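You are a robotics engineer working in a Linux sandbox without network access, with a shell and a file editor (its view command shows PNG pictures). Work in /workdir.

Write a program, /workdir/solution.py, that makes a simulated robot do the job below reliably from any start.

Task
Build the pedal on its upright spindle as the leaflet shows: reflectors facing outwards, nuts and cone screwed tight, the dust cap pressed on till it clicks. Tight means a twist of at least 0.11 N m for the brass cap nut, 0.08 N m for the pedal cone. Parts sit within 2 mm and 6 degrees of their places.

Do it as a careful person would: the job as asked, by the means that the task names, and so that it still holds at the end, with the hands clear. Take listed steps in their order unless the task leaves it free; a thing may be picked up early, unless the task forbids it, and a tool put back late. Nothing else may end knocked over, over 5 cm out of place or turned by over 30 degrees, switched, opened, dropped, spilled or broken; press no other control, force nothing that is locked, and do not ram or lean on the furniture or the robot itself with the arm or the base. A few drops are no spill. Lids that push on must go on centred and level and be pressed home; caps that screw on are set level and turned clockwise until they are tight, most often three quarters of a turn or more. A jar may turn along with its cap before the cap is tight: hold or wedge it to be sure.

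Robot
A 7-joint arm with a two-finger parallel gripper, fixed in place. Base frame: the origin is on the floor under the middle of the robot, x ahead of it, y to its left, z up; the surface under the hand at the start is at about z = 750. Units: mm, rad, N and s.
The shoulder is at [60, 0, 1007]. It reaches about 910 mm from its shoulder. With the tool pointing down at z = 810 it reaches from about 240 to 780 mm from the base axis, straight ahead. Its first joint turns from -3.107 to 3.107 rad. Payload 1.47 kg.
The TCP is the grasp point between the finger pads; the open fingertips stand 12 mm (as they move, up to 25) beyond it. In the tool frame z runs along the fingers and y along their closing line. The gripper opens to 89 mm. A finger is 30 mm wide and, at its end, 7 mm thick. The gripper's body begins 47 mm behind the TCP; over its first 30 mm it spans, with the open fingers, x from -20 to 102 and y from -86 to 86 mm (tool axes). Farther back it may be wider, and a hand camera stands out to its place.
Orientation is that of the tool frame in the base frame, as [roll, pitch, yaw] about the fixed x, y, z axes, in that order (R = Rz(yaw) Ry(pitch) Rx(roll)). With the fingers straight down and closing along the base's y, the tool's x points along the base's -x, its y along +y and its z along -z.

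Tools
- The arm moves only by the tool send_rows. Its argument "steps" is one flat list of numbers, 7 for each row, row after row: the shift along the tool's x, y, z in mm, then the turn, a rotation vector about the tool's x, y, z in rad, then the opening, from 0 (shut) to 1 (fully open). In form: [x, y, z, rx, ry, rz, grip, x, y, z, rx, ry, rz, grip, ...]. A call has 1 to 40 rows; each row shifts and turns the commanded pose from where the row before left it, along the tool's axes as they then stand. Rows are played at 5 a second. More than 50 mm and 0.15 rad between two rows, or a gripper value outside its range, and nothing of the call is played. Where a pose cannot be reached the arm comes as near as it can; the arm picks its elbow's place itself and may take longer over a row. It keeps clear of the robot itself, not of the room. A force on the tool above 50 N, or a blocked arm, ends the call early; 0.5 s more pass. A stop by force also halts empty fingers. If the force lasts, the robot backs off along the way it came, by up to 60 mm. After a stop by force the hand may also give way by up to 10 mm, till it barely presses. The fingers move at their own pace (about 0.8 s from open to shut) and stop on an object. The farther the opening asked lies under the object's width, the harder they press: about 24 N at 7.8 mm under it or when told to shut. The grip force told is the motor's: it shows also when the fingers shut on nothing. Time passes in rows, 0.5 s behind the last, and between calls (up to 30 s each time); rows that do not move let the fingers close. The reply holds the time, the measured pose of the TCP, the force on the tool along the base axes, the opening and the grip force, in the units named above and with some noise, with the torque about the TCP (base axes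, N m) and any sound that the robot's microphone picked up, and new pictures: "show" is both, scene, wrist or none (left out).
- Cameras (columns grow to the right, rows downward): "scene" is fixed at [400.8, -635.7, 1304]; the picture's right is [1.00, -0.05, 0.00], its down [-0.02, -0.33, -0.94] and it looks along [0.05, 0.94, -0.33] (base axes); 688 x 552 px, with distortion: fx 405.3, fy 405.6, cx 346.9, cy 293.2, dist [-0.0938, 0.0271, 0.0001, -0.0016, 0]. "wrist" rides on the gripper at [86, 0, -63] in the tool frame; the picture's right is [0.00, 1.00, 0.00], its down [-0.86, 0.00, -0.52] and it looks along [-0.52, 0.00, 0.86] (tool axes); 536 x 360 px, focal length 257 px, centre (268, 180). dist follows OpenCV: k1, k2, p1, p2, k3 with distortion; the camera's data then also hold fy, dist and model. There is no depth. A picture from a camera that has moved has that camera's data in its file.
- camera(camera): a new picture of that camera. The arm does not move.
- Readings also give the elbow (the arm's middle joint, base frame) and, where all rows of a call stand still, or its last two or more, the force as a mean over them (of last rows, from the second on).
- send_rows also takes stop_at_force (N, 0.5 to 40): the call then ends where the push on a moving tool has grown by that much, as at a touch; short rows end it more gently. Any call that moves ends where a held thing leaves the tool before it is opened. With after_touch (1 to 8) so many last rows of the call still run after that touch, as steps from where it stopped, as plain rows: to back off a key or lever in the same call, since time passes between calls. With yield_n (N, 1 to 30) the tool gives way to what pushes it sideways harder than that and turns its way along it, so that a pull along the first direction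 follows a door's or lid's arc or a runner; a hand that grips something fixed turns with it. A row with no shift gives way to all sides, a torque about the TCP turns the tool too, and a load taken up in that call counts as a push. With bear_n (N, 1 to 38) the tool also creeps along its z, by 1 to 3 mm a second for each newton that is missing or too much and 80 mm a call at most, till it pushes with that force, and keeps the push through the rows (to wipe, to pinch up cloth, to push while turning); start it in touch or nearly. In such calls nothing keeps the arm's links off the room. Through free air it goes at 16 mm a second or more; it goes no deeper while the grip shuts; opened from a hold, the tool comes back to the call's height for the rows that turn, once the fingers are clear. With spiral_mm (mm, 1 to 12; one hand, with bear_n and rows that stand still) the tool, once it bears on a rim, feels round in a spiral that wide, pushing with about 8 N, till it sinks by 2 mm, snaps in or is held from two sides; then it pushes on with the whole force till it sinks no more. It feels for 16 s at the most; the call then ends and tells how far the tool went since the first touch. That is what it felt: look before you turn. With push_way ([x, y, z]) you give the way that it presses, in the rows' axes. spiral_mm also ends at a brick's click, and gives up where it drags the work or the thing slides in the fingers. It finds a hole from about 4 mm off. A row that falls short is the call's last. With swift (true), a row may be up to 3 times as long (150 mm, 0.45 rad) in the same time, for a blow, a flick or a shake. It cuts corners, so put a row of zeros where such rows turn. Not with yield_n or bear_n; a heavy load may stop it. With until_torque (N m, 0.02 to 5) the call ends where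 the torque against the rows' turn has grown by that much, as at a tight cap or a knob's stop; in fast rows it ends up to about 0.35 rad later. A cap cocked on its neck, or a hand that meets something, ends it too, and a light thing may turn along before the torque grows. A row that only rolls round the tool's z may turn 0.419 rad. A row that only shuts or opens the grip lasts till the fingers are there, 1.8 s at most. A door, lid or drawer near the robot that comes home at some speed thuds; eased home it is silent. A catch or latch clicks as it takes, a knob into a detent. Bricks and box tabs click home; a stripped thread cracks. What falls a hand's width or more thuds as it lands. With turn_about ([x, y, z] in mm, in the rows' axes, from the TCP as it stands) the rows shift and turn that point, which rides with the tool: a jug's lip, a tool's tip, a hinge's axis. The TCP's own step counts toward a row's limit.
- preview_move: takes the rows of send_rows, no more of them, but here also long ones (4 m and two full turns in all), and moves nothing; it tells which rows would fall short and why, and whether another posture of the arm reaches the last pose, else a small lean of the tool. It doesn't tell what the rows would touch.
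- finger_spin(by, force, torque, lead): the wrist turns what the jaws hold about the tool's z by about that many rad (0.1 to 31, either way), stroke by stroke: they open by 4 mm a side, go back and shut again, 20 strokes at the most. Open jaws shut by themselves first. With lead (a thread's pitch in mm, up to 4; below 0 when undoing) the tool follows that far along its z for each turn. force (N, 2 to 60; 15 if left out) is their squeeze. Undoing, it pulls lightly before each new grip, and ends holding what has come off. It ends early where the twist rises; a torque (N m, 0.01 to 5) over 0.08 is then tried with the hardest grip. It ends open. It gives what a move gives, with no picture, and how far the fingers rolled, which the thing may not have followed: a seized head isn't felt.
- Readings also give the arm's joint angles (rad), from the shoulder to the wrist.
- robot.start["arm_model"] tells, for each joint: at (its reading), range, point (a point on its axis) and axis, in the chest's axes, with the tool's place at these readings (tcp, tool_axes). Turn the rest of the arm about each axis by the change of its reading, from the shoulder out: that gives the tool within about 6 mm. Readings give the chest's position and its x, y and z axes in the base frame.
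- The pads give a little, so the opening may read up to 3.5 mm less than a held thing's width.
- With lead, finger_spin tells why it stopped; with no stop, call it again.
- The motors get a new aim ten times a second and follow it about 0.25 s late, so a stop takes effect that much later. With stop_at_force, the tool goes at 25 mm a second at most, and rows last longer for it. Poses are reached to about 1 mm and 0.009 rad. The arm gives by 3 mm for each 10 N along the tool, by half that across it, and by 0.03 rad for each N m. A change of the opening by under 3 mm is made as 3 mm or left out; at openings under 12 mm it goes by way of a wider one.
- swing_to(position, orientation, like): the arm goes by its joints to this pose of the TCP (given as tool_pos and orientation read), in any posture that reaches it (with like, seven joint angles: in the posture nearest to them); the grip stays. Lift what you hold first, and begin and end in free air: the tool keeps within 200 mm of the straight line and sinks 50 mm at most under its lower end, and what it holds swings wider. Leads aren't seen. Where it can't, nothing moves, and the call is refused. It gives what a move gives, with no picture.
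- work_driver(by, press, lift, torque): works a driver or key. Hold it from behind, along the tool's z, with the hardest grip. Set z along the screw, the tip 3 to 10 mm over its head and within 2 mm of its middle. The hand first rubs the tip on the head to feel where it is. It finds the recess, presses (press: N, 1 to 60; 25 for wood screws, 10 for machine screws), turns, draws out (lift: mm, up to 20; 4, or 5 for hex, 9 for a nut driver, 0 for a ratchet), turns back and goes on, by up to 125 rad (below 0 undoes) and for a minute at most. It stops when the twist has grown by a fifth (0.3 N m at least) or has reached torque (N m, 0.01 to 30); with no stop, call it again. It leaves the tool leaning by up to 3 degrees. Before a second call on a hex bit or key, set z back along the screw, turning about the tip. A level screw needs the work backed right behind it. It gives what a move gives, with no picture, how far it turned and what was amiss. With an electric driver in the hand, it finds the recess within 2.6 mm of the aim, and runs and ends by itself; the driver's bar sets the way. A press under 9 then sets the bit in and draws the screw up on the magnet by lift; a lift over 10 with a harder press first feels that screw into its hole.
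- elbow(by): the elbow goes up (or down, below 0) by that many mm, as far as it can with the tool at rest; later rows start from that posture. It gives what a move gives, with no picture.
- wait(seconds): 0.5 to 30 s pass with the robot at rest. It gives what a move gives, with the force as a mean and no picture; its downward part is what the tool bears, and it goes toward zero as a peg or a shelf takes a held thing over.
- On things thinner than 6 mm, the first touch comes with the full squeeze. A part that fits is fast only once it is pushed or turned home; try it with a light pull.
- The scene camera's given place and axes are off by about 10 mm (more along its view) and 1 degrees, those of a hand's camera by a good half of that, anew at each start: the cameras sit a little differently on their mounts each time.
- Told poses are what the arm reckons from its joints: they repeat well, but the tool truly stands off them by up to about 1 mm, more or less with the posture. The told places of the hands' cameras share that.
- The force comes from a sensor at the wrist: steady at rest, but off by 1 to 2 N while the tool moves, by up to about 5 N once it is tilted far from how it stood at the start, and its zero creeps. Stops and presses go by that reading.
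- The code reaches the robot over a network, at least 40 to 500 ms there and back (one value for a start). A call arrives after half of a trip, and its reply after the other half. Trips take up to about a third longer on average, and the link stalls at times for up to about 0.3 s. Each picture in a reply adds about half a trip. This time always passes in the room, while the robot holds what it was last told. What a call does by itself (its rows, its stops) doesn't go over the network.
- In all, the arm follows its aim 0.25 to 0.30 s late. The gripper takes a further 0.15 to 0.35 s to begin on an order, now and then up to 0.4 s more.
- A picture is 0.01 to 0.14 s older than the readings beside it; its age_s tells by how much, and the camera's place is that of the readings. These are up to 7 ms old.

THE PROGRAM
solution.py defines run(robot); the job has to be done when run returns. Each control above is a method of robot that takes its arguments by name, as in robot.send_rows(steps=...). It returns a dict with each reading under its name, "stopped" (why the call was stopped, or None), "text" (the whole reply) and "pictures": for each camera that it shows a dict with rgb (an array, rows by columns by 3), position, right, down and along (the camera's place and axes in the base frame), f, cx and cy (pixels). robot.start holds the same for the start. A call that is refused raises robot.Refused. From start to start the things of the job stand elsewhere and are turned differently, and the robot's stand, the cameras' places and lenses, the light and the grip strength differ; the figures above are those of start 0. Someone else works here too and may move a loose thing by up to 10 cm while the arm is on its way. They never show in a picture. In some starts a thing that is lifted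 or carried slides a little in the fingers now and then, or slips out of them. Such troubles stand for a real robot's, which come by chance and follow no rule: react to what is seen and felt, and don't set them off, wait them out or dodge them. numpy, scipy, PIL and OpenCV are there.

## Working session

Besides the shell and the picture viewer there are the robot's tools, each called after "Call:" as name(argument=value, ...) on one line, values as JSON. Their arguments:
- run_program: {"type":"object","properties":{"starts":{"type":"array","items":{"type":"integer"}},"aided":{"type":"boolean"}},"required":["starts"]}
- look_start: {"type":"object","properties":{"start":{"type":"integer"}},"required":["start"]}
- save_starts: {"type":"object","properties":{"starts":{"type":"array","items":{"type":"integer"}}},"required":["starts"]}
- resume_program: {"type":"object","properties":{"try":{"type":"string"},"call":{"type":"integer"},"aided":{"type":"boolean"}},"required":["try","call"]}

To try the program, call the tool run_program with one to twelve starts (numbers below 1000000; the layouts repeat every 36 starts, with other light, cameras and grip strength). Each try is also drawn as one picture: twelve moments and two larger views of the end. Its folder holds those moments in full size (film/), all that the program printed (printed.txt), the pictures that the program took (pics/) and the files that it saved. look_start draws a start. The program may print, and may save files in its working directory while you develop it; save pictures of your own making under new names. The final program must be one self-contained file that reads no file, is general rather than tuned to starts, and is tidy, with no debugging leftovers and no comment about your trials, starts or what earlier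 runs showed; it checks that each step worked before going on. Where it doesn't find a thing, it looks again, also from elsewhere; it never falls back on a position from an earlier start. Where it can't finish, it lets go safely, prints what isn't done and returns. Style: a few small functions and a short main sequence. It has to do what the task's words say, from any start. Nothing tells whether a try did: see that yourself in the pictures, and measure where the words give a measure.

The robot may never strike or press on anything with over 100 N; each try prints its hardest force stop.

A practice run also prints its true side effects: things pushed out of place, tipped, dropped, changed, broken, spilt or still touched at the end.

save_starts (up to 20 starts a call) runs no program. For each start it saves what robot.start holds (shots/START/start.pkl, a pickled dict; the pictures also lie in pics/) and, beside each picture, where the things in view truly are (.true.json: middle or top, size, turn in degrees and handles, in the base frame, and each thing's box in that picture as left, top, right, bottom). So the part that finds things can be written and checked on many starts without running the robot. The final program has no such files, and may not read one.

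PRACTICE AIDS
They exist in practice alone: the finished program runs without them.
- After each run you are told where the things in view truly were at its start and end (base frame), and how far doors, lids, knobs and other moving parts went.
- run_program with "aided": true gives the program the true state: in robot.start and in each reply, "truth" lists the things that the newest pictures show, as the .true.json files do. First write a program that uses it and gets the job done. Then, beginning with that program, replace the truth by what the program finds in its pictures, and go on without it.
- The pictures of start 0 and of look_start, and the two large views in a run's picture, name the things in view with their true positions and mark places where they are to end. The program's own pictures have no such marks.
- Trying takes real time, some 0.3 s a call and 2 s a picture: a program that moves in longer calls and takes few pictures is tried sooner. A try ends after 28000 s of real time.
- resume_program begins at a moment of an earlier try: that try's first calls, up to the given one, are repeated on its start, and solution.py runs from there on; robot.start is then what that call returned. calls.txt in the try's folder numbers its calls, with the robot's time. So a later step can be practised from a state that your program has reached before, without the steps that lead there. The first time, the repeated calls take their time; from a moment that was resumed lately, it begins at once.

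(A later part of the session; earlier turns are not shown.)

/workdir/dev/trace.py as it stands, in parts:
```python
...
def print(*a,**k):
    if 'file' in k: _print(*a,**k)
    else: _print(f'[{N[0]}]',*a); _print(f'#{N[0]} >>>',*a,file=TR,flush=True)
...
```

View /workdir/pics/a.png

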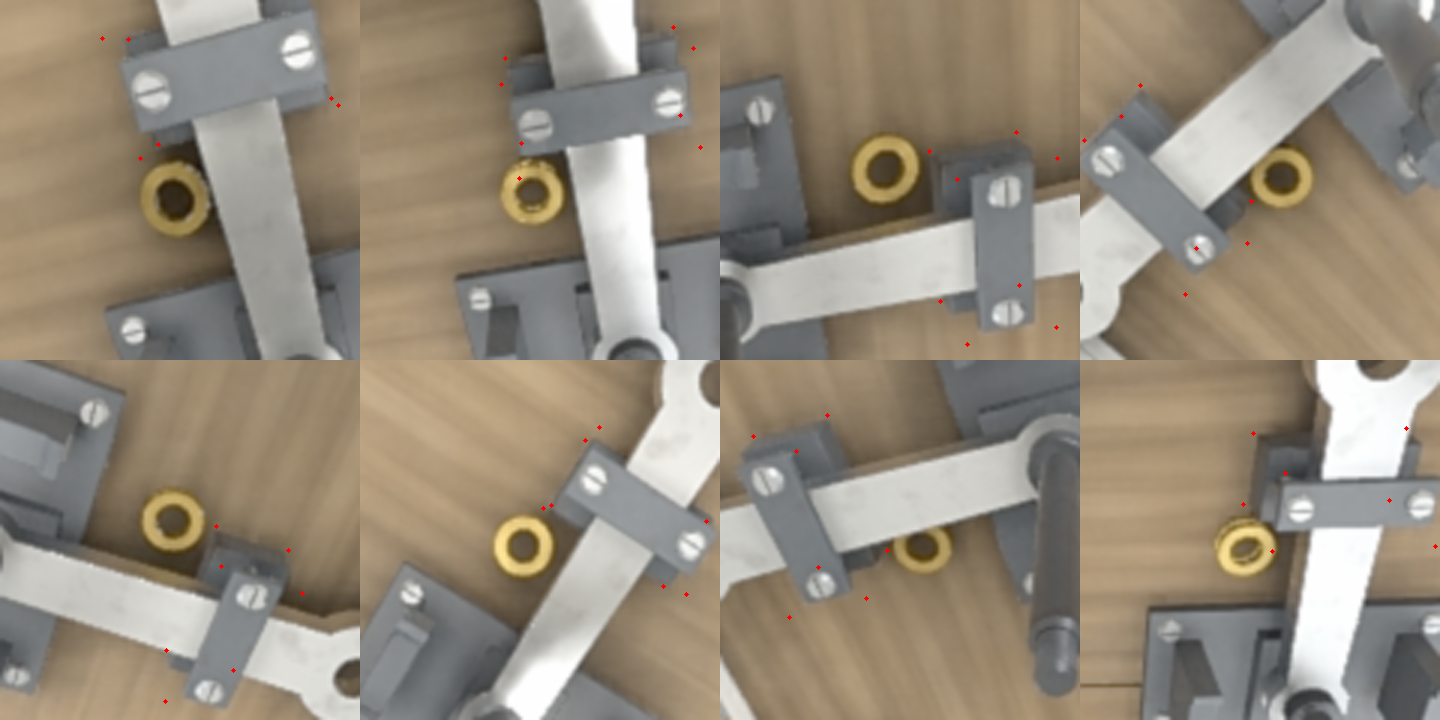

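```bash
cd /workdir && tail -n 12 runs/040_start55/trace.txt | cut -c1-250; cat > dev/sum.py <<'F'
import sys,glob,re
for f in sorted(glob.glob(f'/workdir/runs/{sys.argv[1]}/trace.txt')):
    out=[];cur=None
    for l in open(f):
        if not l.startswith('#'): continue
        w=l.split()
        if w[1]=='=====': cur=dict(n=w[-1][:4],p=0,s='',x=''); out.append(cur)
        elif cur is None: continue
        elif w[1]=='poke': cur['p']+=1
        elif w[1]=='seated': cur['s']+=' %.2f'%float(w[-1])
        elif w[1]=='set': cur['x']+='S'
        elif w[1]=='drag': cur['x']+='D'
        elif w[1]=='take' and ('lying' in l or 'inverted' in l): cur['x']+='F'
        elif w[1]=='tighten': cur['x']+='t'
        elif w[1]=='>>>' and 'built' not in l: cur['x']+='!'
    print(f.split('/')[-2][4:],' | '.join(f"{c['n']} {c['p']}{c['x']}{c['s']}" for c in out))
F
python3 dev/sum.py '040_*'
```

```text
308 turn<tighten<screw 1 {'swift': True} t790.2 r1236 [ -7.   45.1 137.9] y-1.10 F [-0.   7.4 -0.2] Tz 0.05 w 13.7 18.2 
309 turn<tighten<screw 1 {'swift': True} t791.2 r1240 [ -6.1  45.8 137.9] y-1.16 F [ 1.8  8.1 -0.1] Tz 0.1 w 13.3 17.4 
310 turn<tighten<screw 1 {'swift': True} t792.2 r1243 [ -5.8  46.8 138. ] y-1.23 F [ 1.9  8.4 -0.1] Tz 0.09 w 13.3 16.6 
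311 turn<tighten<screw 1 {'swift': True} t793.2 r1246 [ -4.8  47.8 138.2] y-1.31 F [ 2.4  9.9 -0.4] Tz 0.13 w 12.9 16.7 
312 turn<tighten<screw 1 {'swift': True} t794.5 r1251 [ -4.5  50.  138.6] y-1.37 F [ 1.7 12.8 -0.3] Tz 0.05 w 9.8 9.9 
#312 >>> Looking again: the part slipped out of the fingers.
313 grip<let_go<persist 3  t795.9 r1255 [ -5.5  51.7 138.1] y-1.37 F [-1.2 15.1 -0.3] Tz 0.01 w 0.0 17.2 
314 let_go<persist<run 1  t797.1 r1258 [ -4.8  41.2 177.2] y-1.38 F [-0.1  0.1 -0.3] Tz -0.02 w 3.9 0.1 stopped in row 1: the held thing left the tool; the commanded pose is 
#314 >>> Stopped: the arm was stopped: stopped in row 1: the held thing left the tool; the commanded pose is now the measured one. Not done: first cap nut, second cap nut, upper ball cage, cone, dust cap.
315 grip<let_go<withdraw 3  t798.7 r1259 [ -4.9  41.3 177.1] y-1.38 F [-0.1  0.1 -0.2] Tz -0.02 w 10.1 0.0 
316 let_go<withdraw<run 1  t799.7 r1260 [ -4.8  41.3 178.1] y-1.38 F [ 0.   0.1 -0.3] Tz -0.01 w 10.1 0.0 
317 withdraw<run<run 2  t800.9 r1260 [ -4.8  41.3 237.6] y-1.38 F [ 0.3  0.1 -0.5] Tz -0.03 w 10.1 0.0 
start50 cage 1 0.49 | fram 1S 0.69 | barr 1 0.73 | bloc 1 0.48 | bloc 1 0.53 | plat 1 0.52 | nut 1tt 0.59 | nut 1tt 0.58 | cage 1 0.55 | cone 1St 0.52 | cap 1 0.83
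start51 cage 1 0.46 | fram 1S 0.62 | barr 1 0.61 | bloc 1 0.47 | bloc 1!FS 0.01 0.49 | plat 1! 0.51 | nut 1tttt 0.49 | nut 1Stttt 0.49 | cage 1 0.45 | cone 1tt 0.59 | cap 1 0.59
start52 cage 1 0.50 | fram 1S 0.71 | barr 1 0.71 | bloc 1 0.53 | bloc 1 0.63 | plat 2 0.49 | nut 1tt 0.49 | nut 0!
start53 cage 1! 0.47 | fram 1S! 0.61 | barr 1 0.56 | bloc 1 0.46 | bloc 1 0.34 | plat 0!!!!!!!
start54 cage 1 0.59 | fram 1 0.68 | barr 1 0.78 | bloc 1 0.44 | bloc 1 0.45 | plat 1 0.56 | nut 1!tt 0.69 | nut 1t 0.72 | cage 0!
start55 cage 1 0.51 | fram 1S 0.67 | barr 1 0.64 | bloc 1 0.52 | bloc 5 0.47 | plat 1 0.38 | nut 1!!
start56 cage 1 0.42 | fram 1S 0.62 | barr 2!FS 0.43 | bloc 1 0.32 | bloc 1 0.33 | plat 3 0.35 | nut 1t 0.68 | nut 1ttt 0.73 | cage 1S 0.58 | cone 1t 0.46 | cap 1 0.84
start57 cage 1 0.55 | fram 1 0.67 | barr 1 0.62 | bloc 2! 0.45 | bloc 1 0.46 | plat 2 0.48 | nut 1ttt 0.65 | nut 1tt 0.71 | cage 1 0.59 | cone 1t 0.43 | cap 1 0.78
start58 cage 1 0.54 | fram 1S 0.67 | barr 1 0.80 | bloc 1 0.53 | bloc 1 0.55 | plat 1 0.43 | nut 1tt 0.61 | nut 1tt 0.69 | cage 1 0.60 | cone 1t 0.64 | cap 1! 0.78
start59 cage 1 0.48 | fram 1SS 0.64 | barr 1 0.65 | bloc 1 0.38 | bloc 1 0.41 | plat 1 0.46 | nut 1!tt 0.70 | nut 1tttt 0.60 | cage 1 0.62 | cone 1t 0.46 | cap 1 0.78
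start60 cage 1 0.43 | fram 1 0.56 | barr 1 0.57 | bloc 1 0.42 | bloc 1 0.37 | plat 0!!!!!!!
start61 cage 1 0.55 | fram 1 0.68 | barr 1 0.69 | bloc 1 0.44 | bloc 1 0.52 | plat 1 0.42 | nut 1tt 0.55 | nut 1ttt 0.58 | cage 1 0.58 | cone 1t 0.49 | cap 1 0.74
```

```bash
cd /workdir && for s in 51 53 56 57; do echo == $s; grep -B3 -A1 ">>> Looking again: the part slipped" runs/040_start$s/trace.txt | grep -v "^#.*sighted" | cut -c1-200; grep -E "inspect|take|set down" runs/040_start$s/trace.txt | grep "^#" | awk -F' ' '{n=substr($1,2)+0} n>150 && n<480' | grep -E "inspect|lying|invert|set down" | sed 's/np.float64//; s/array//' | cut -c1-130 | head -24; done
```

```text
== 51
222 travel<look<seated 22  t638.9 r688 [  0.2 -30.3 178. ] y1.58 F [-0.5 -0.2  0.6] Tz 0.0 w 50.3 0.1 
223 look<look<seated 2 {'show': 'wrist'} t640.4 r690 [  0.4 -30.4 178.2] y1.57 F [-0.4 -0.2  0.7] Tz 0.0 w 50.3 0.0 
#223 seated second rubber block 0.104 0.142 0.015
#223 >>> Looking again: the part slipped out of the fingers.
224 grip<let_go<persist 3  t642.3 r691 [  0.4 -30.4 178.2] y1.57 F [-0.3 -0.3  0.5] Tz 0.0 w 50.3 0.0 
--
307 take<fetch<put_on 3  t873.9 r890 [-138.  -105.6  115.5] y-1.65 F [-0.3  0.1  0.2] Tz 0.0 w 25.2 26.1 
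308 take<fetch<put_on 2  t875.5 r891 [-138.1 -105.   176.7] y-1.65 F [-0.6 -0.   0.8] Tz 0.01 w 14.4 0.2 heard: thud | stopped in row 2: the held thing left the tool; the commanded pose is 
#308 >>> Looking again: the part slipped out of the fingers.
309 grip<let_go<persist 3  t877.2 r893 [-138.1 -104.9  176.5] y-1.65 F [-0.5  0.1  0.6] Tz 0.0 w 14.4 0.1 
#247 inspect [-236.87 -496.87    0.  ] None
#256 inspect [-47.24 128.76   0.  ] ('lying rubber block', ([-53.48, 124.01,   0.  ]), (1.8821010831564675))
#259 take lying rubber block [-53.48 124.01   0.  ] lean -0.6 14.0 False
#269 set down [0.8  0.57 3.03]
#281 inspect [-80. 150.   0.] ('rubber block', ([-79.91, 149.9 ,   0.  ]), (-2.109721420596207))
#330 inspect [-128. -102.    0.] ('end plate', ([-124.57, -103.77,    0.  ]), (2.5015423768472758))
#473 set down [-0.18 -0.5   0.4 ]
== 53
170 take<shift<clear_round_fixture 2  t422.0 r520 [  3.2  81.4 218.4] y-0.33 F [-0.9 -0.3 -1.5] Tz 0.01 w 23.1 19.1 
171 travel<set_down<shift 4  t423.6 r521 [ 33.9 230.3 218.9] y-0.01 F [-0.7 -0.4 -0.6] Tz 0.0 w 23.1 18.7 
172 set_down<shift<clear_round_fixture 2  t424.8 r522 [ 33.8 229.9 159. ] y-0.01 F [-0.7 -0.1 -0.5] Tz 0.01 w 13.2 0.0 heard: thud | stopped in row 2: the held thing left the tool; the commanded pose 
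#172 >>> Looking again: the part slipped out of the fingers.
173 grip<let_go<persist 3  t426.0 r523 [ 33.9 229.9 159.3] y-0.01 F [-0.6  0.1 -0.4] Tz 0.01 w 13.2 0.1 
#153 set down [-0.11 -0.22 -3.4 ]
#162 inspect [ -80. -150.    0.] ('dust cap', ([ -80.01, -150.6 ,    0.  ]), (0.0))
#198 inspect [ 39.13 229.13   0.  ] ('rubber block', ([ 37.33, 229.32,   0.  ]), (3.129713205333186))
== 56
172 look<take<fetch 2 {'show': 'wrist'} t427.2 r504 [-127.9  347.7   59.8] y1.05 F [ 0.  -0.6  0. ] Tz 0.0 w 18.8 22.0 
173 take<fetch<put_on 3  t428.8 r506 [-128.2  347.8  150.8] y1.05 F [ 0.1 -0.6 -0.3] Tz 0.0 w 8.0 0.0 stopped in row 3: the held thing left the tool; the commanded pose is 
#173 >>> Looking again: the part slipped out of the fingers.
174 grip<let_go<persist 3  t430.1 r506 [-128.3  347.9  150.6] y1.05 F [ 0.  -0.5 -0.1] Tz 0.0 w 8.0 0.0 
#201 inspect [-109.63  398.37    0.  ] ('lying barrel', ([-109.38,  395.86,    0.  ]), (1.2005217690190024))
#205 take lying barrel [-109.38  395.86    0.  ] lean 0.95 14.0 False
#214 set down [ 0.49  0.33 -0.39]
#223 inspect [-80. 170.   0.] ('barrel', ([-79.15, 170.43,   0.  ]), (0.0))
== 57
167 grip<take<fetch 3  t388.5 r469 [87.8 66.  68.6] y0.32 F [-0.  -0.1  0.2] Tz 0.0 w 23.2 23.2 
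168 take<fetch<put_on 3  t389.8 r470 [ 86.4  66.2 157.9] y0.32 F [ 0.1  0.2 -1.1] Tz 0.01 w 23.2 24.0 
169 take<fetch<put_on 2  t390.8 r471 [ 87.   66.  218.2] y0.32 F [-0.3  0.  -0.5] Tz -0.01 w 13.6 0.0 stopped in row 2: the held thing left the tool; the commanded pose is 
#169 >>> Looking again: the part slipped out of the fingers.
170 grip<let_go<persist 3  t392.1 r472 [ 87.2  66.1 218.3] y0.32 F [ 0.   0.  -0.3] Tz 0.0 w 13.6 0.0 
#194 inspect [87.13 63.13  0.  ] ('rubber block', ([86.54, 65.57,  0.  ]), (-2.020656040546758))
```

```bash
cd /workdir && awk '/===== first cap nut/{f=1} f' runs/040_start55/trace.txt | cut -c1-170 | sed 's/<screw<put_on//; s/<put_on<persist//; s/{.swift.: True[^}]*}//; s/ r[0-9]* / /' | awk 'NR>14' | head -80
```

```text
254 look<bring<put_on 2 {'show': 'wrist'} t651.2 [  0.3  39.8 177.7] y-1.57 F [ 0.3  0.3 -0.2] Tz -0.02 w 14.8 20.9 
#254 sighted cap nut [0.   0.   0.29 0.  ] 0.778
255 insert 1  t652.4 [  0.6  39.9 164.4] y-1.57 F [ 0.4  0.3 -0.4] Tz -0.01 w 14.8 20.2 
256 lower<insert<put_on 18 {'stop_at_force': 5} t657.2 [  0.5  40.3 142.5] y-1.57 F [ 0.4 -0.1  0.3] Tz -0.02 w 14.8 20.7 stopped in row 18: the force on the tool ch
#256 poke 0 [-0.43  0.47  0.01]
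257 turn 3  t658.6 [  7.1  35.9 142.3] y-2.50 F [-0.1  0.4  2.3] Tz -0.01 w 14.0 18.9 
258 take_anew 9  t662.0 [ -7.9  35.7 137.4] y-0.40 F [-0.1 -0.1 -0.2] Tz -0.01 w 14.8 20.3 
259 turn 6  t664.4 [  7.6  36.6 137.6] y-2.50 F [ 1.2  1.5 -0.2] Tz -0.02 w 14.8 21.4 
#259 stroke 0 [-0.2  1.5  0. ]
260 take_anew 9  t667.8 [ -7.3  35.1 137.3] y-0.40 F [ 0.4  0.1 -0.1] Tz -0.01 w 14.8 22.9 
261 turn 6  t670.2 [  7.7  36.4 136.9] y-2.50 F [ 0.1  0.1 -0.2] Tz -0.01 w 14.8 22.5 
#261 stroke 1 [ 0.  -0.3  0. ]
262 take_anew 9  t673.6 [ -7.4  35.5 137.1] y-0.40 F [-0.2 -0.2 -0.2] Tz -0.03 w 14.0 21.0 
263 turn 6  t676.0 [  8.4  36.4 137.1] y-2.50 F [1.1 2.2 2.1] Tz -0.02 w 14.0 21.0 
#263 stroke 2 [-0.8  1.9  2.3]
264 take_anew 9  t679.4 [ -7.1  35.6 136.3] y-0.40 F [-0.4  0.4 -0.2] Tz 0.0 w 14.8 20.5 
265 turn 6  t681.4 [  8.6  36.3 136. ] y-2.50 F [ 0.   0.1 -0.2] Tz 0.0 w 14.8 20.0 
#265 stroke 3 [-0.1 -0.3  0. ]
266 take_anew 9  t684.8 [ -6.2  34.6 136.4] y-0.39 F [-0.1 -0.3  0.1] Tz -0.01 w 14.8 22.8 
267 turn 6  t686.9 [  8.6  36.1 136.3] y-2.50 F [-1.7  1.   0.7] Tz -0.02 w 14.8 22.5 
#267 stroke 4 [-1.9 -0.9  0.9]
268 take_anew 9  t690.3 [ -6.3  34.8 136.6] y-0.40 F [0.  0.3 0.9] Tz -0.01 w 14.0 21.5 
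269 turn 6  t692.3 [  8.6  36.2 136.2] y-2.50 F [-2.3  0.4  2.5] Tz -0.02 w 14.0 21.0 
#269 stroke 5 [-1.9 -1.7  2.7]
270 take_anew 9  t695.7 [ -6.4  34.5 136.1] y-0.39 F [0.1 0.4 0.1] Tz -0.01 w 14.8 20.9 
271 turn 6  t697.7 [  8.6  36.1 135.7] y-2.50 F [-2.8  1.1  2.1] Tz -0.02 w 14.8 20.9 
#271 stroke 6 [-2.8 -1.6  2.3]
272 take_anew 9  t701.1 [ -5.9  34.5 136.3] y-0.40 F [-0.1  0.8  0.9] Tz 0.0 w 14.8 22.7 
273 turn 6  t703.1 [  8.4  35.9 135.9] y-2.50 F [-3.3  1.5  3.5] Tz -0.02 w 14.8 23.0 
#273 stroke 7 [-3.4 -1.7  3.7]
274 take_anew 9  t706.7 [ -5.9  34.3 135.2] y-0.40 F [0.  0.  0.1] Tz -0.02 w 14.0 21.5 
275 turn 6  t709.3 [  8.2  36.  135.2] y-2.50 F [-4.6 -0.5  2.3] Tz -0.01 w 14.0 21.3 
#275 stroke 8 [-2.9 -4.   2.5]
276 take_anew 9  t713.1 [ -6.3  34.4 134.8] y-0.39 F [ 0.4 -0.  -0.3] Tz -0.01 w 14.8 21.0 
277 turn 6  t715.5 [  8.4  36.  134.4] y-2.50 F [-3.3  1.4  0.5] Tz -0.03 w 14.8 21.0 
#277 stroke 9 [-3.3 -1.8  0.7]
278 take_anew 9  t719.1 [ -6.1  34.5 134.7] y-0.39 F [0.2 0.6 0.3] Tz 0.01 w 14.8 22.7 
279 turn 6  t721.5 [  8.4  36.1 134.6] y-2.50 F [-3.5  1.4  1.1] Tz -0.03 w 14.8 23.1 
#279 stroke 10 [-3.4 -1.9  1.3]
280 take_anew 9  t724.7 [ -5.9  34.1 134.8] y-0.39 F [-0.1  0.   0.1] Tz -0.03 w 14.4 21.8 
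281 turn 6  t727.1 [  8.1  35.6 134.7] y-2.50 F [-4.5  0.9  3.2] Tz -0.05 w 14.0 21.2 
#281 stroke 11 [-3.8 -3.   3.4]
282 take_anew 9  t731.0 [ -6.3  34.3 134.5] y-0.39 F [-0.1  0.1  0.1] Tz -0.01 w 14.8 20.8 
283 turn 6  t733.1 [  8.4  36.1 134.2] y-2.50 F [-3.1  1.4  2.7] Tz -0.04 w 14.8 20.1 
#283 stroke 12 [-3.2 -1.6  2.9]
284 take_anew 9  t736.9 [ -6.1  33.9 134.5] y-0.39 F [ 0.5 -0.2  0.6] Tz -0.01 w 14.8 19.8 
285 turn 6  t739.3 [  8.   35.9 134.3] y-2.49 F [-3.1  1.   3.1] Tz -0.02 w 14.8 19.5 
#285 stroke 13 [-2.9 -1.9  3.3]
286 take_anew 9  t743.0 [ -6.1  33.9 134. ] y-0.39 F [0.1 0.6 2.3] Tz -0.02 w 14.0 21.2 
287 turn 6  t745.4 [  7.7  35.4 134.5] y-2.49 F [-5.2  0.8  4.8] Tz -0.03 w 14.0 20.8 
#287 stroke 14 [-4.2 -3.5  5. ]
288 take_anew 9  t749.2 [ -6.1  34.  134.2] y-0.39 F [0.  0.8 2.4] Tz -0.01 w 14.8 21.3 
289 turn 6  t751.6 [  8.   35.7 134.2] y-2.49 F [-4.   1.4  5.5] Tz -0.02 w 14.8 21.2 
#289 stroke 15 [-3.8 -2.2  5.7]
290 take_anew 9  t755.8 [ -5.7  33.5 134.2] y-0.39 F [-0.1  1.1  2.5] Tz -0.01 w 14.8 23.0 
291 turn 6  t758.2 [  7.1  34.9 134.1] y-2.49 F [-8.3  0.5  6.7] Tz -0.04 w 14.0 21.6 
#291 stroke 16 [-6.2 -5.9  6.9]
292 take_anew 9  t762.5 [ -6.2  34.4 134. ] y-0.38 F [-0.8  1.1  3. ] Tz -0.04 w 14.8 20.2 
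293 turn 6  t764.9 [  8.4  36.2 134.2] y-2.48 F [-1.8  2.6  4.8] Tz 0.0 w 14.4 20.1 
#293 stroke 17 [-3.1  0.1  5. ]
294 take_anew 9  t769.2 [ -5.9  33.9 134. ] y-0.38 F [-0.9  1.6  4.5] Tz -0.04 w 14.8 23.2 
295 turn 6  t772.0 [  6.9  34.9 133.8] y-2.48 F [-6.   0.9  6.5] Tz 0.01 w 14.0 22.2 
#295 stroke 18 [-4.9 -4.   6.7]
296 take_anew 9  t776.2 [ -6.   34.3 134.1] y-0.38 F [-0.7  0.9  4. ] Tz -0.05 w 14.8 21.3 
297 turn 6  t777.5 [ -4.6  35.8 133.9] y-0.71 F [ 0.5 -0.2  0.7] Tz -0.01 w 14.0 20.1 stopped in row 3: the torque
298 take_anew 4  t780.1 [-12.1  37.3 137.5] y-0.41 F [-0.8 -0.1 -0.1] Tz -0.07 w 14.8 20.6 
299 turn<tighten<screw 1  t781.1 [-11.4  37.8 137.7] y-0.47 F [-0.1  0.8 -0.2] Tz -0.03 w 14.4 19.7 
300 turn<tighten<screw 1  t782.1 [-11.6  38.7 137.8] y-0.54 F [ 0.4  2.3 -0.3] Tz 0.02 w 14.4 19.7 
301 turn<tighten<screw 1  t783.1 [-10.9  39.4 137.8] y-0.61 F [ 0.4  4.  -0.4] Tz 0.05 w 14.0 19.0 
302 turn<tighten<screw 1  t784.1 [-10.1  40.  137.7] y-0.68 F [ 0.2  3.1 -0.3] Tz 0.07 w 14.0 19.3 
303 turn<tighten<screw 1  t785.1 [ -9.4  40.4 137.7] y-0.75 F [ 1.1  3.7 -0.1] Tz 0.11 w 14.0 19.2 
304 turn<tighten<screw 1  t786.1 [ -9.   41.1 137.9] y-0.81 F [ 1.5  4.  -0.3] Tz 0.15 w 14.4 19.4 
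305 turn<tighten<screw 1  t787.1 [ -8.4  42.  137.9] y-0.89 F [ 2.5  4.4 -0.2] Tz 0.14 w 14.4 19.6 
306 turn<tighten<screw 1  t788.1 [ -8.2  43.3 137.7] y-0.96 F [ 1.3  4.4 -0.1] Tz 0.13 w 14.4 20.4 
307 turn<tighten<screw 1  t789.1 [ -7.4  44.3 137.9] y-1.03 F [ 0.9  6.9 -0.3] Tz 0.04 w 14.0 19.6 
308 turn<tighten<screw 1  t790.2 [ -7.   45.1 137.9] y-1.10 F [-0.   7.4 -0.2] Tz 0.05 w 13.7 18.2 
309 turn<tighten<screw 1  t791.2 [ -6.1  45.8 137.9] y-1.16 F [ 1.8  8.1 -0.1] Tz 0.1 w 13.3 17.4 
310 turn<tighten<screw 1  t792.2 [ -5.8  46.8 138. ] y-1.23 F [ 1.9  8.4 -0.1] Tz 0.09 w 13.3 16.6 
311 turn<tighten<screw 1  t793.2 [ -4.8  47.8 138.2] y-1.31 F [ 2.4  9.9 -0.4] Tz 0.13 w 12.9 16.7 
312 turn<tighten<screw 1  t794.5 [ -4.5  50.  138.6] y-1.37 F [ 1.7 12.8 -0.3] Tz 0.05 w 9.8 9.9 
```

```bash
cd /workdir && grep -E "^29[6-8] " runs/040_start55/calls.txt | cut -c1-400; grep -E "^29[78] " runs/040_start55/trace.txt; grep -h -A1 "the torque" runs/040_*/trace.txt | grep -v "^--" | sed 's/<screw<put_on//; s/{.swift.: True[^}]*}//; s/ r[0-9]* / /' | cut -c1-150 | head -60
```

```text
296 776.2 s send_rows
297 777.5 s send_rows
298 780.1 s send_rows
297 turn<screw<put_on 6 {'swift': True, 'until_torque': 0.07} t777.5 r1191 [ -4.6  35.8 133.9] y-0.71 F [ 0.5 -0.2  0.7] Tz -0.01 w 14.0 20.1 stopped in row 3: the torque grew by the amount asked; the commanded p
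298 take_anew<screw<put_on 4 {'swift': True} t780.1 r1201 [-12.1  37.3 137.5] y-0.41 F [-0.8 -0.1 -0.1] Tz -0.07 w 14.8 20.6 
276 turn 6  t715.4 [  8.5  35.2 135.3] y-2.56 F [-0.5  0.5  0.3] Tz -0.01 w 14.8 22.9 stopped in row 6: the torque grew by the amount asked; the comma
277 take_anew 9  t719.1 [ -7.9  35.7 137.6] y-0.49 F [ 0.1 -0.8  0. ] Tz 0.0 w 14.0 26.0 
303 turn 6  t779.9 [ -4.7  38.1 135.1] y-0.94 F [-0.5 -0.1  0.2] Tz -0.01 w 14.0 25.6 stopped in row 3: the torque grew by the amount asked; the comma
304 take_anew 5  t782.8 [ -8.1  35.4 138. ] y-0.50 F [-0.1 -0.5  0. ] Tz 0.02 w 14.8 26.4 
356 turn 6  t893.5 [ -8.  -34.5 135.1] y0.37 F [ 1.3 -0.2  0.1] Tz -0.03 w 14.0 25.3 stopped in row 6: the torque grew by the amount asked; the comman
357 take_anew 9  t897.0 [  5.5 -36.7 138.3] y2.43 F [ 0.4 -0.6  0.3] Tz 0.0 w 14.8 26.7 
385 turn 6  t963.0 [  1.  -39.7 135.4] y1.71 F [3.3 0.3 0.1] Tz -0.11 w 14.0 27.0 stopped in row 3: the torque grew by the amount asked; the commanded
386 take_anew 5  t965.9 [  4.6 -36.2 137.7] y2.44 F [ 0.4 -0.2  0. ] Tz 0.01 w 14.0 24.1 
472 turn 8  t1179.6 [  1.8  -0.2 154. ] y-0.02 F [0.6 0.1 0.1] Tz -0.05 w 18.0 23.2 stopped in row 6: the torque grew by the amount asked; the command
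473 take_anew 7  t1182.7 [  0.3   2.4 153. ] y1.39 F [ 4.  -0.9  0.2] Tz 0.0 w 18.7 24.6 
383 turn 6  t1091.6 [  2.8  39.5 134.8] y-1.82 F [-0.6  0.1  1.6] Tz 0.0 w 14.8 26.0 stopped in row 6: the torque grew by the amount asked; the comman
384 take_anew 7  t1094.9 [ -8.1  34.9 137. ] y-0.40 F [-0.6 -0.   0.9] Tz 0.01 w 14.4 24.9 
398 turn 6  t1122.8 [  3.5  39.7 136.7] y-1.96 F [ 0.  -0.7  0.9] Tz 0.02 w 14.1 23.2 stopped in row 6: the torque grew by the amount asked; the comma
399 take_anew 8  t1126.4 [ -7.7  34.4 137.7] y-0.41 F [0.1 0.6 1.1] Tz 0.03 w 14.1 22.3 
415 turn 6  t1160.4 [  3.2  39.6 136.9] y-1.83 F [-0.4  0.4  1.3] Tz 0.0 w 14.4 23.0 stopped in row 5: the torque grew by the amount asked; the comman
416 take_anew 7  t1163.7 [ -8.   34.4 137.9] y-0.40 F [-0.1  0.1  1. ] Tz 0.02 w 14.8 22.5 
448 turn 6  t1207.9 [ -8.5  35.2 137.7] y-0.47 F [-1.1  0.6  1.4] Tz -0.02 w 14.1 24.0 stopped in row 2: the torque grew by the amount asked; the comm
449 take_anew 4  t1210.6 [ -7.2  34.2 138. ] y-0.40 F [-1.3 -0.5  1.6] Tz -0.02 w 14.1 22.5 
514 turn 6  t1389.0 [ -4.6 -37.9 134.8] y0.80 F [0.5 0.1 1.2] Tz -0.01 w 13.7 24.6 stopped in row 6: the torque grew by the amount asked; the commande
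515 take_anew 8  t1392.6 [  7.5 -35.8 137.5] y2.56 F [-0.4  0.6  1.7] Tz 0.01 w 14.8 24.2 
529 turn 6  t1420.8 [  4.4 -39.3 136.5] y1.99 F [-0.4 -0.   2.1] Tz 0.02 w 14.1 23.5 stopped in row 4: the torque grew by the amount asked; the comman
530 take_anew 5  t1423.9 [  7.4 -36.2 137.7] y2.55 F [0.1 0.6 1.7] Tz 0.02 w 14.4 23.5 
550 turn 6  t1471.8 [ -1.2 -39.5 136.3] y1.31 F [0.8 0.4 1.5] Tz -0.01 w 14.1 22.8 stopped in row 6: the torque grew by the amount asked; the commande
551 take_anew 7  t1475.1 [  8.4 -36.8 138.3] y2.56 F [0.5 0.8 1.7] Tz 0.04 w 14.8 23.8 
583 turn 6  t1520.7 [  6.  -39.  137.8] y2.13 F [-0.   0.4  1.7] Tz 0.02 w 14.1 20.7 stopped in row 3: the torque grew by the amount asked; the comman
584 take_anew 5  t1523.8 [  8.3 -36.5 137.7] y2.56 F [0.2 0.8 1.8] Tz 0.04 w 14.8 23.6 
643 turn 8  t1663.9 [  2.2   1.4 153.5] y0.85 F [-0.7  0.7  1.7] Tz 0.0 w 18.1 23.9 stopped in row 4: the torque grew by the amount asked; the command
644 take_anew 5  t1666.6 [  0.8   0.  151.5] y1.40 F [ 0.7 -0.1  1.9] Tz 0.04 w 18.5 22.3 
660 turn 8  t1705.3 [  0.9  -1.  152.4] y-1.39 F [-0.5 -0.1  1.9] Tz -0.09 w 18.1 24.3 stopped in row 8: the torque grew by the amount asked; the comm
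661 take_anew 11  t1709.3 [  0.5  -0.3 151.9] y1.41 F [-1.8 -0.2  1.9] Tz 0.03 w 18.9 23.7 
277 turn 6  t707.1 [  0.6  38.2 135.4] y-1.59 F [ 0.   1.8 -0.4] Tz -0.01 w 13.9 26.9 stopped in row 5: the torque grew by the amount asked; the comma
278 take_anew 6  t710.1 [ -7.4  36.3 138.1] y-0.51 F [-0.6 -0.6  1.4] Tz 0.01 w 14.8 26.2 
304 turn 6  t769.2 [  5.7  35.2 135.1] y-2.33 F [-1.1  0.7  0.2] Tz -0.01 w 13.9 26.6 stopped in row 6: the torque grew by the amount asked; the comma
305 take_anew 8  t772.4 [ -7.7  36.  138. ] y-0.51 F [-1.8 -3.   0.7] Tz -0.02 w 14.8 25.4 
284 turn 6  t650.2 [  4.8  38.  135.4] y-2.21 F [-0.1  2.   0.2] Tz -0.01 w 14.0 25.8 stopped in row 6: the torque grew by the amount asked; the comma
285 take_anew 8  t653.3 [ -6.7  35.8 138.2] y-0.52 F [-0.6 -1.3  0.5] Tz -0.01 w 14.4 25.3 
307 turn 6  t696.9 [ -3.7  38.3 136.1] y-1.20 F [0.1 0.1 0.2] Tz -0.05 w 14.0 24.5 stopped in row 4: the torque grew by the amount asked; the commande
308 take_anew 5  t699.4 [ -6.6  35.5 137.8] y-0.51 F [-1.7 -1.8  0.1] Tz 0.0 w 14.0 24.1 
384 turn 6  t856.5 [ -2.2 -39.3 135.1] y1.31 F [1.4 0.1 0.1] Tz -0.04 w 14.0 26.4 stopped in row 4: the torque grew by the amount asked; the commanded
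385 take_anew 6  t859.1 [  6.4 -39.5 137.9] y2.29 F [0.9 0.8 0.1] Tz 0.01 w 14.8 25.9 
297 turn 6  t777.5 [ -4.6  35.8 133.9] y-0.71 F [ 0.5 -0.2  0.7] Tz -0.01 w 14.0 20.1 stopped in row 3: the torque grew by the amount asked; the comma
298 take_anew 4  t780.1 [-12.1  37.3 137.5] y-0.41 F [-0.8 -0.1 -0.1] Tz -0.07 w 14.8 20.6 
354 turn 6  t847.0 [ -8.5  29.8 136.2] y0.05 F [-1.4  1.8  1.4] Tz 0.01 w 14.8 22.2 stopped in row 2: the torque grew by the amount asked; the command
355 take_anew 4  t849.3 [ -8.6  30.7 138. ] y0.04 F [-1.1 -3.7  0.6] Tz -0.04 w 14.8 23.3 
409 turn 6  t951.2 [  0.2 -40.3 135.6] y1.64 F [-0.4  1.   0.7] Tz -0.02 w 14.1 21.3 stopped in row 5: the torque grew by the amount asked; the comman
410 take_anew 6  t953.9 [  7.6 -35.1 137.6] y2.62 F [-0.4 -2.3  0.2] Tz 0.0 w 14.8 20.7 
436 turn 6  t1008.6 [ -5.8 -39.4 135.5] y0.90 F [ 0.2 -0.5  1.2] Tz -0.04 w 14.1 21.9 stopped in row 6: the torque grew by the amount asked; the comma
437 take_anew 8  t1011.5 [  6.7 -34.5 137.5] y2.63 F [-0.3 -0.2 -0.1] Tz 0.0 w 14.4 20.9 
469 turn 6  t1043.5 [  6.7 -35.3 138.2] y2.63 F [-0.9 -0.   0.9] Tz 0.02 w 14.1 20.4 stopped in row 2: the torque grew by the amount asked; the comman
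470 take_anew 4  t1046.0 [  6.8 -35.  138.2] y2.62 F [-0.9 -1.5  0.6] Tz 0.04 w 14.1 19.4 
573 turn 8  t1250.1 [ -0.2  -0.3 154.8] y0.18 F [-0.3 -0.1  0.2] Tz -0.14 w 18.1 22.0 stopped in row 6: the torque grew by the amount asked; the comma
574 take_anew 7  t1253.6 [ -0.3  -0.6 151.8] y1.40 F [-1.1 -1.1  2.7] Tz 0.03 w 18.1 19.8 
284 turn 6  t638.9 [  5.6  38.  135.5] y-2.24 F [-1.6  0.1  0.1] Tz -0.05 w 14.8 23.2 stopped in row 6: the torque grew by the amount asked; the comma
285 take_anew 8  t642.1 [ -7.9  35.1 137.7] y-0.49 F [-0.4  0.3 -0.9] Tz 0.0 w 14.8 28.1 
309 turn 6  t690.2 [ -3.3  38.9 135.4] y-1.19 F [-0.2  0.2 -1. ] Tz -0.02 w 14.0 25.9 stopped in row 3: the torque grew by the amount asked; the comma
310 take_anew 5  t692.8 [ -7.9  35.1 137.7] y-0.50 F [-0.1 -0.1 -1.1] Tz -0.01 w 14.4 24.2 
322 turn 6  t709.5 [  4.8  37.4 137.2] y-2.19 F [-1.8  0.4 -1.1] Tz -0.06 w 14.0 25.1 stopped in row 6: the torque grew by the amount asked; the comma
323 take_anew 8  t712.5 [ -7.4  35.2 137.8] y-0.49 F [-0.4 -0.4 -0.8] Tz -0.01 w 14.4 25.0 
381 turn 6  t842.6 [ -7.2 -39.2 135.3] y0.78 F [-0.4  0.2 -0.1] Tz -0.01 w 14.4 24.4 stopped in row 6: the torque grew by the amount asked; the comman
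382 take_anew 8  t845.7 [  6.2 -35.7 137.3] y2.44 F [-1.   0.3 -1.3] Tz 0.0 w 14.0 22.9 
```

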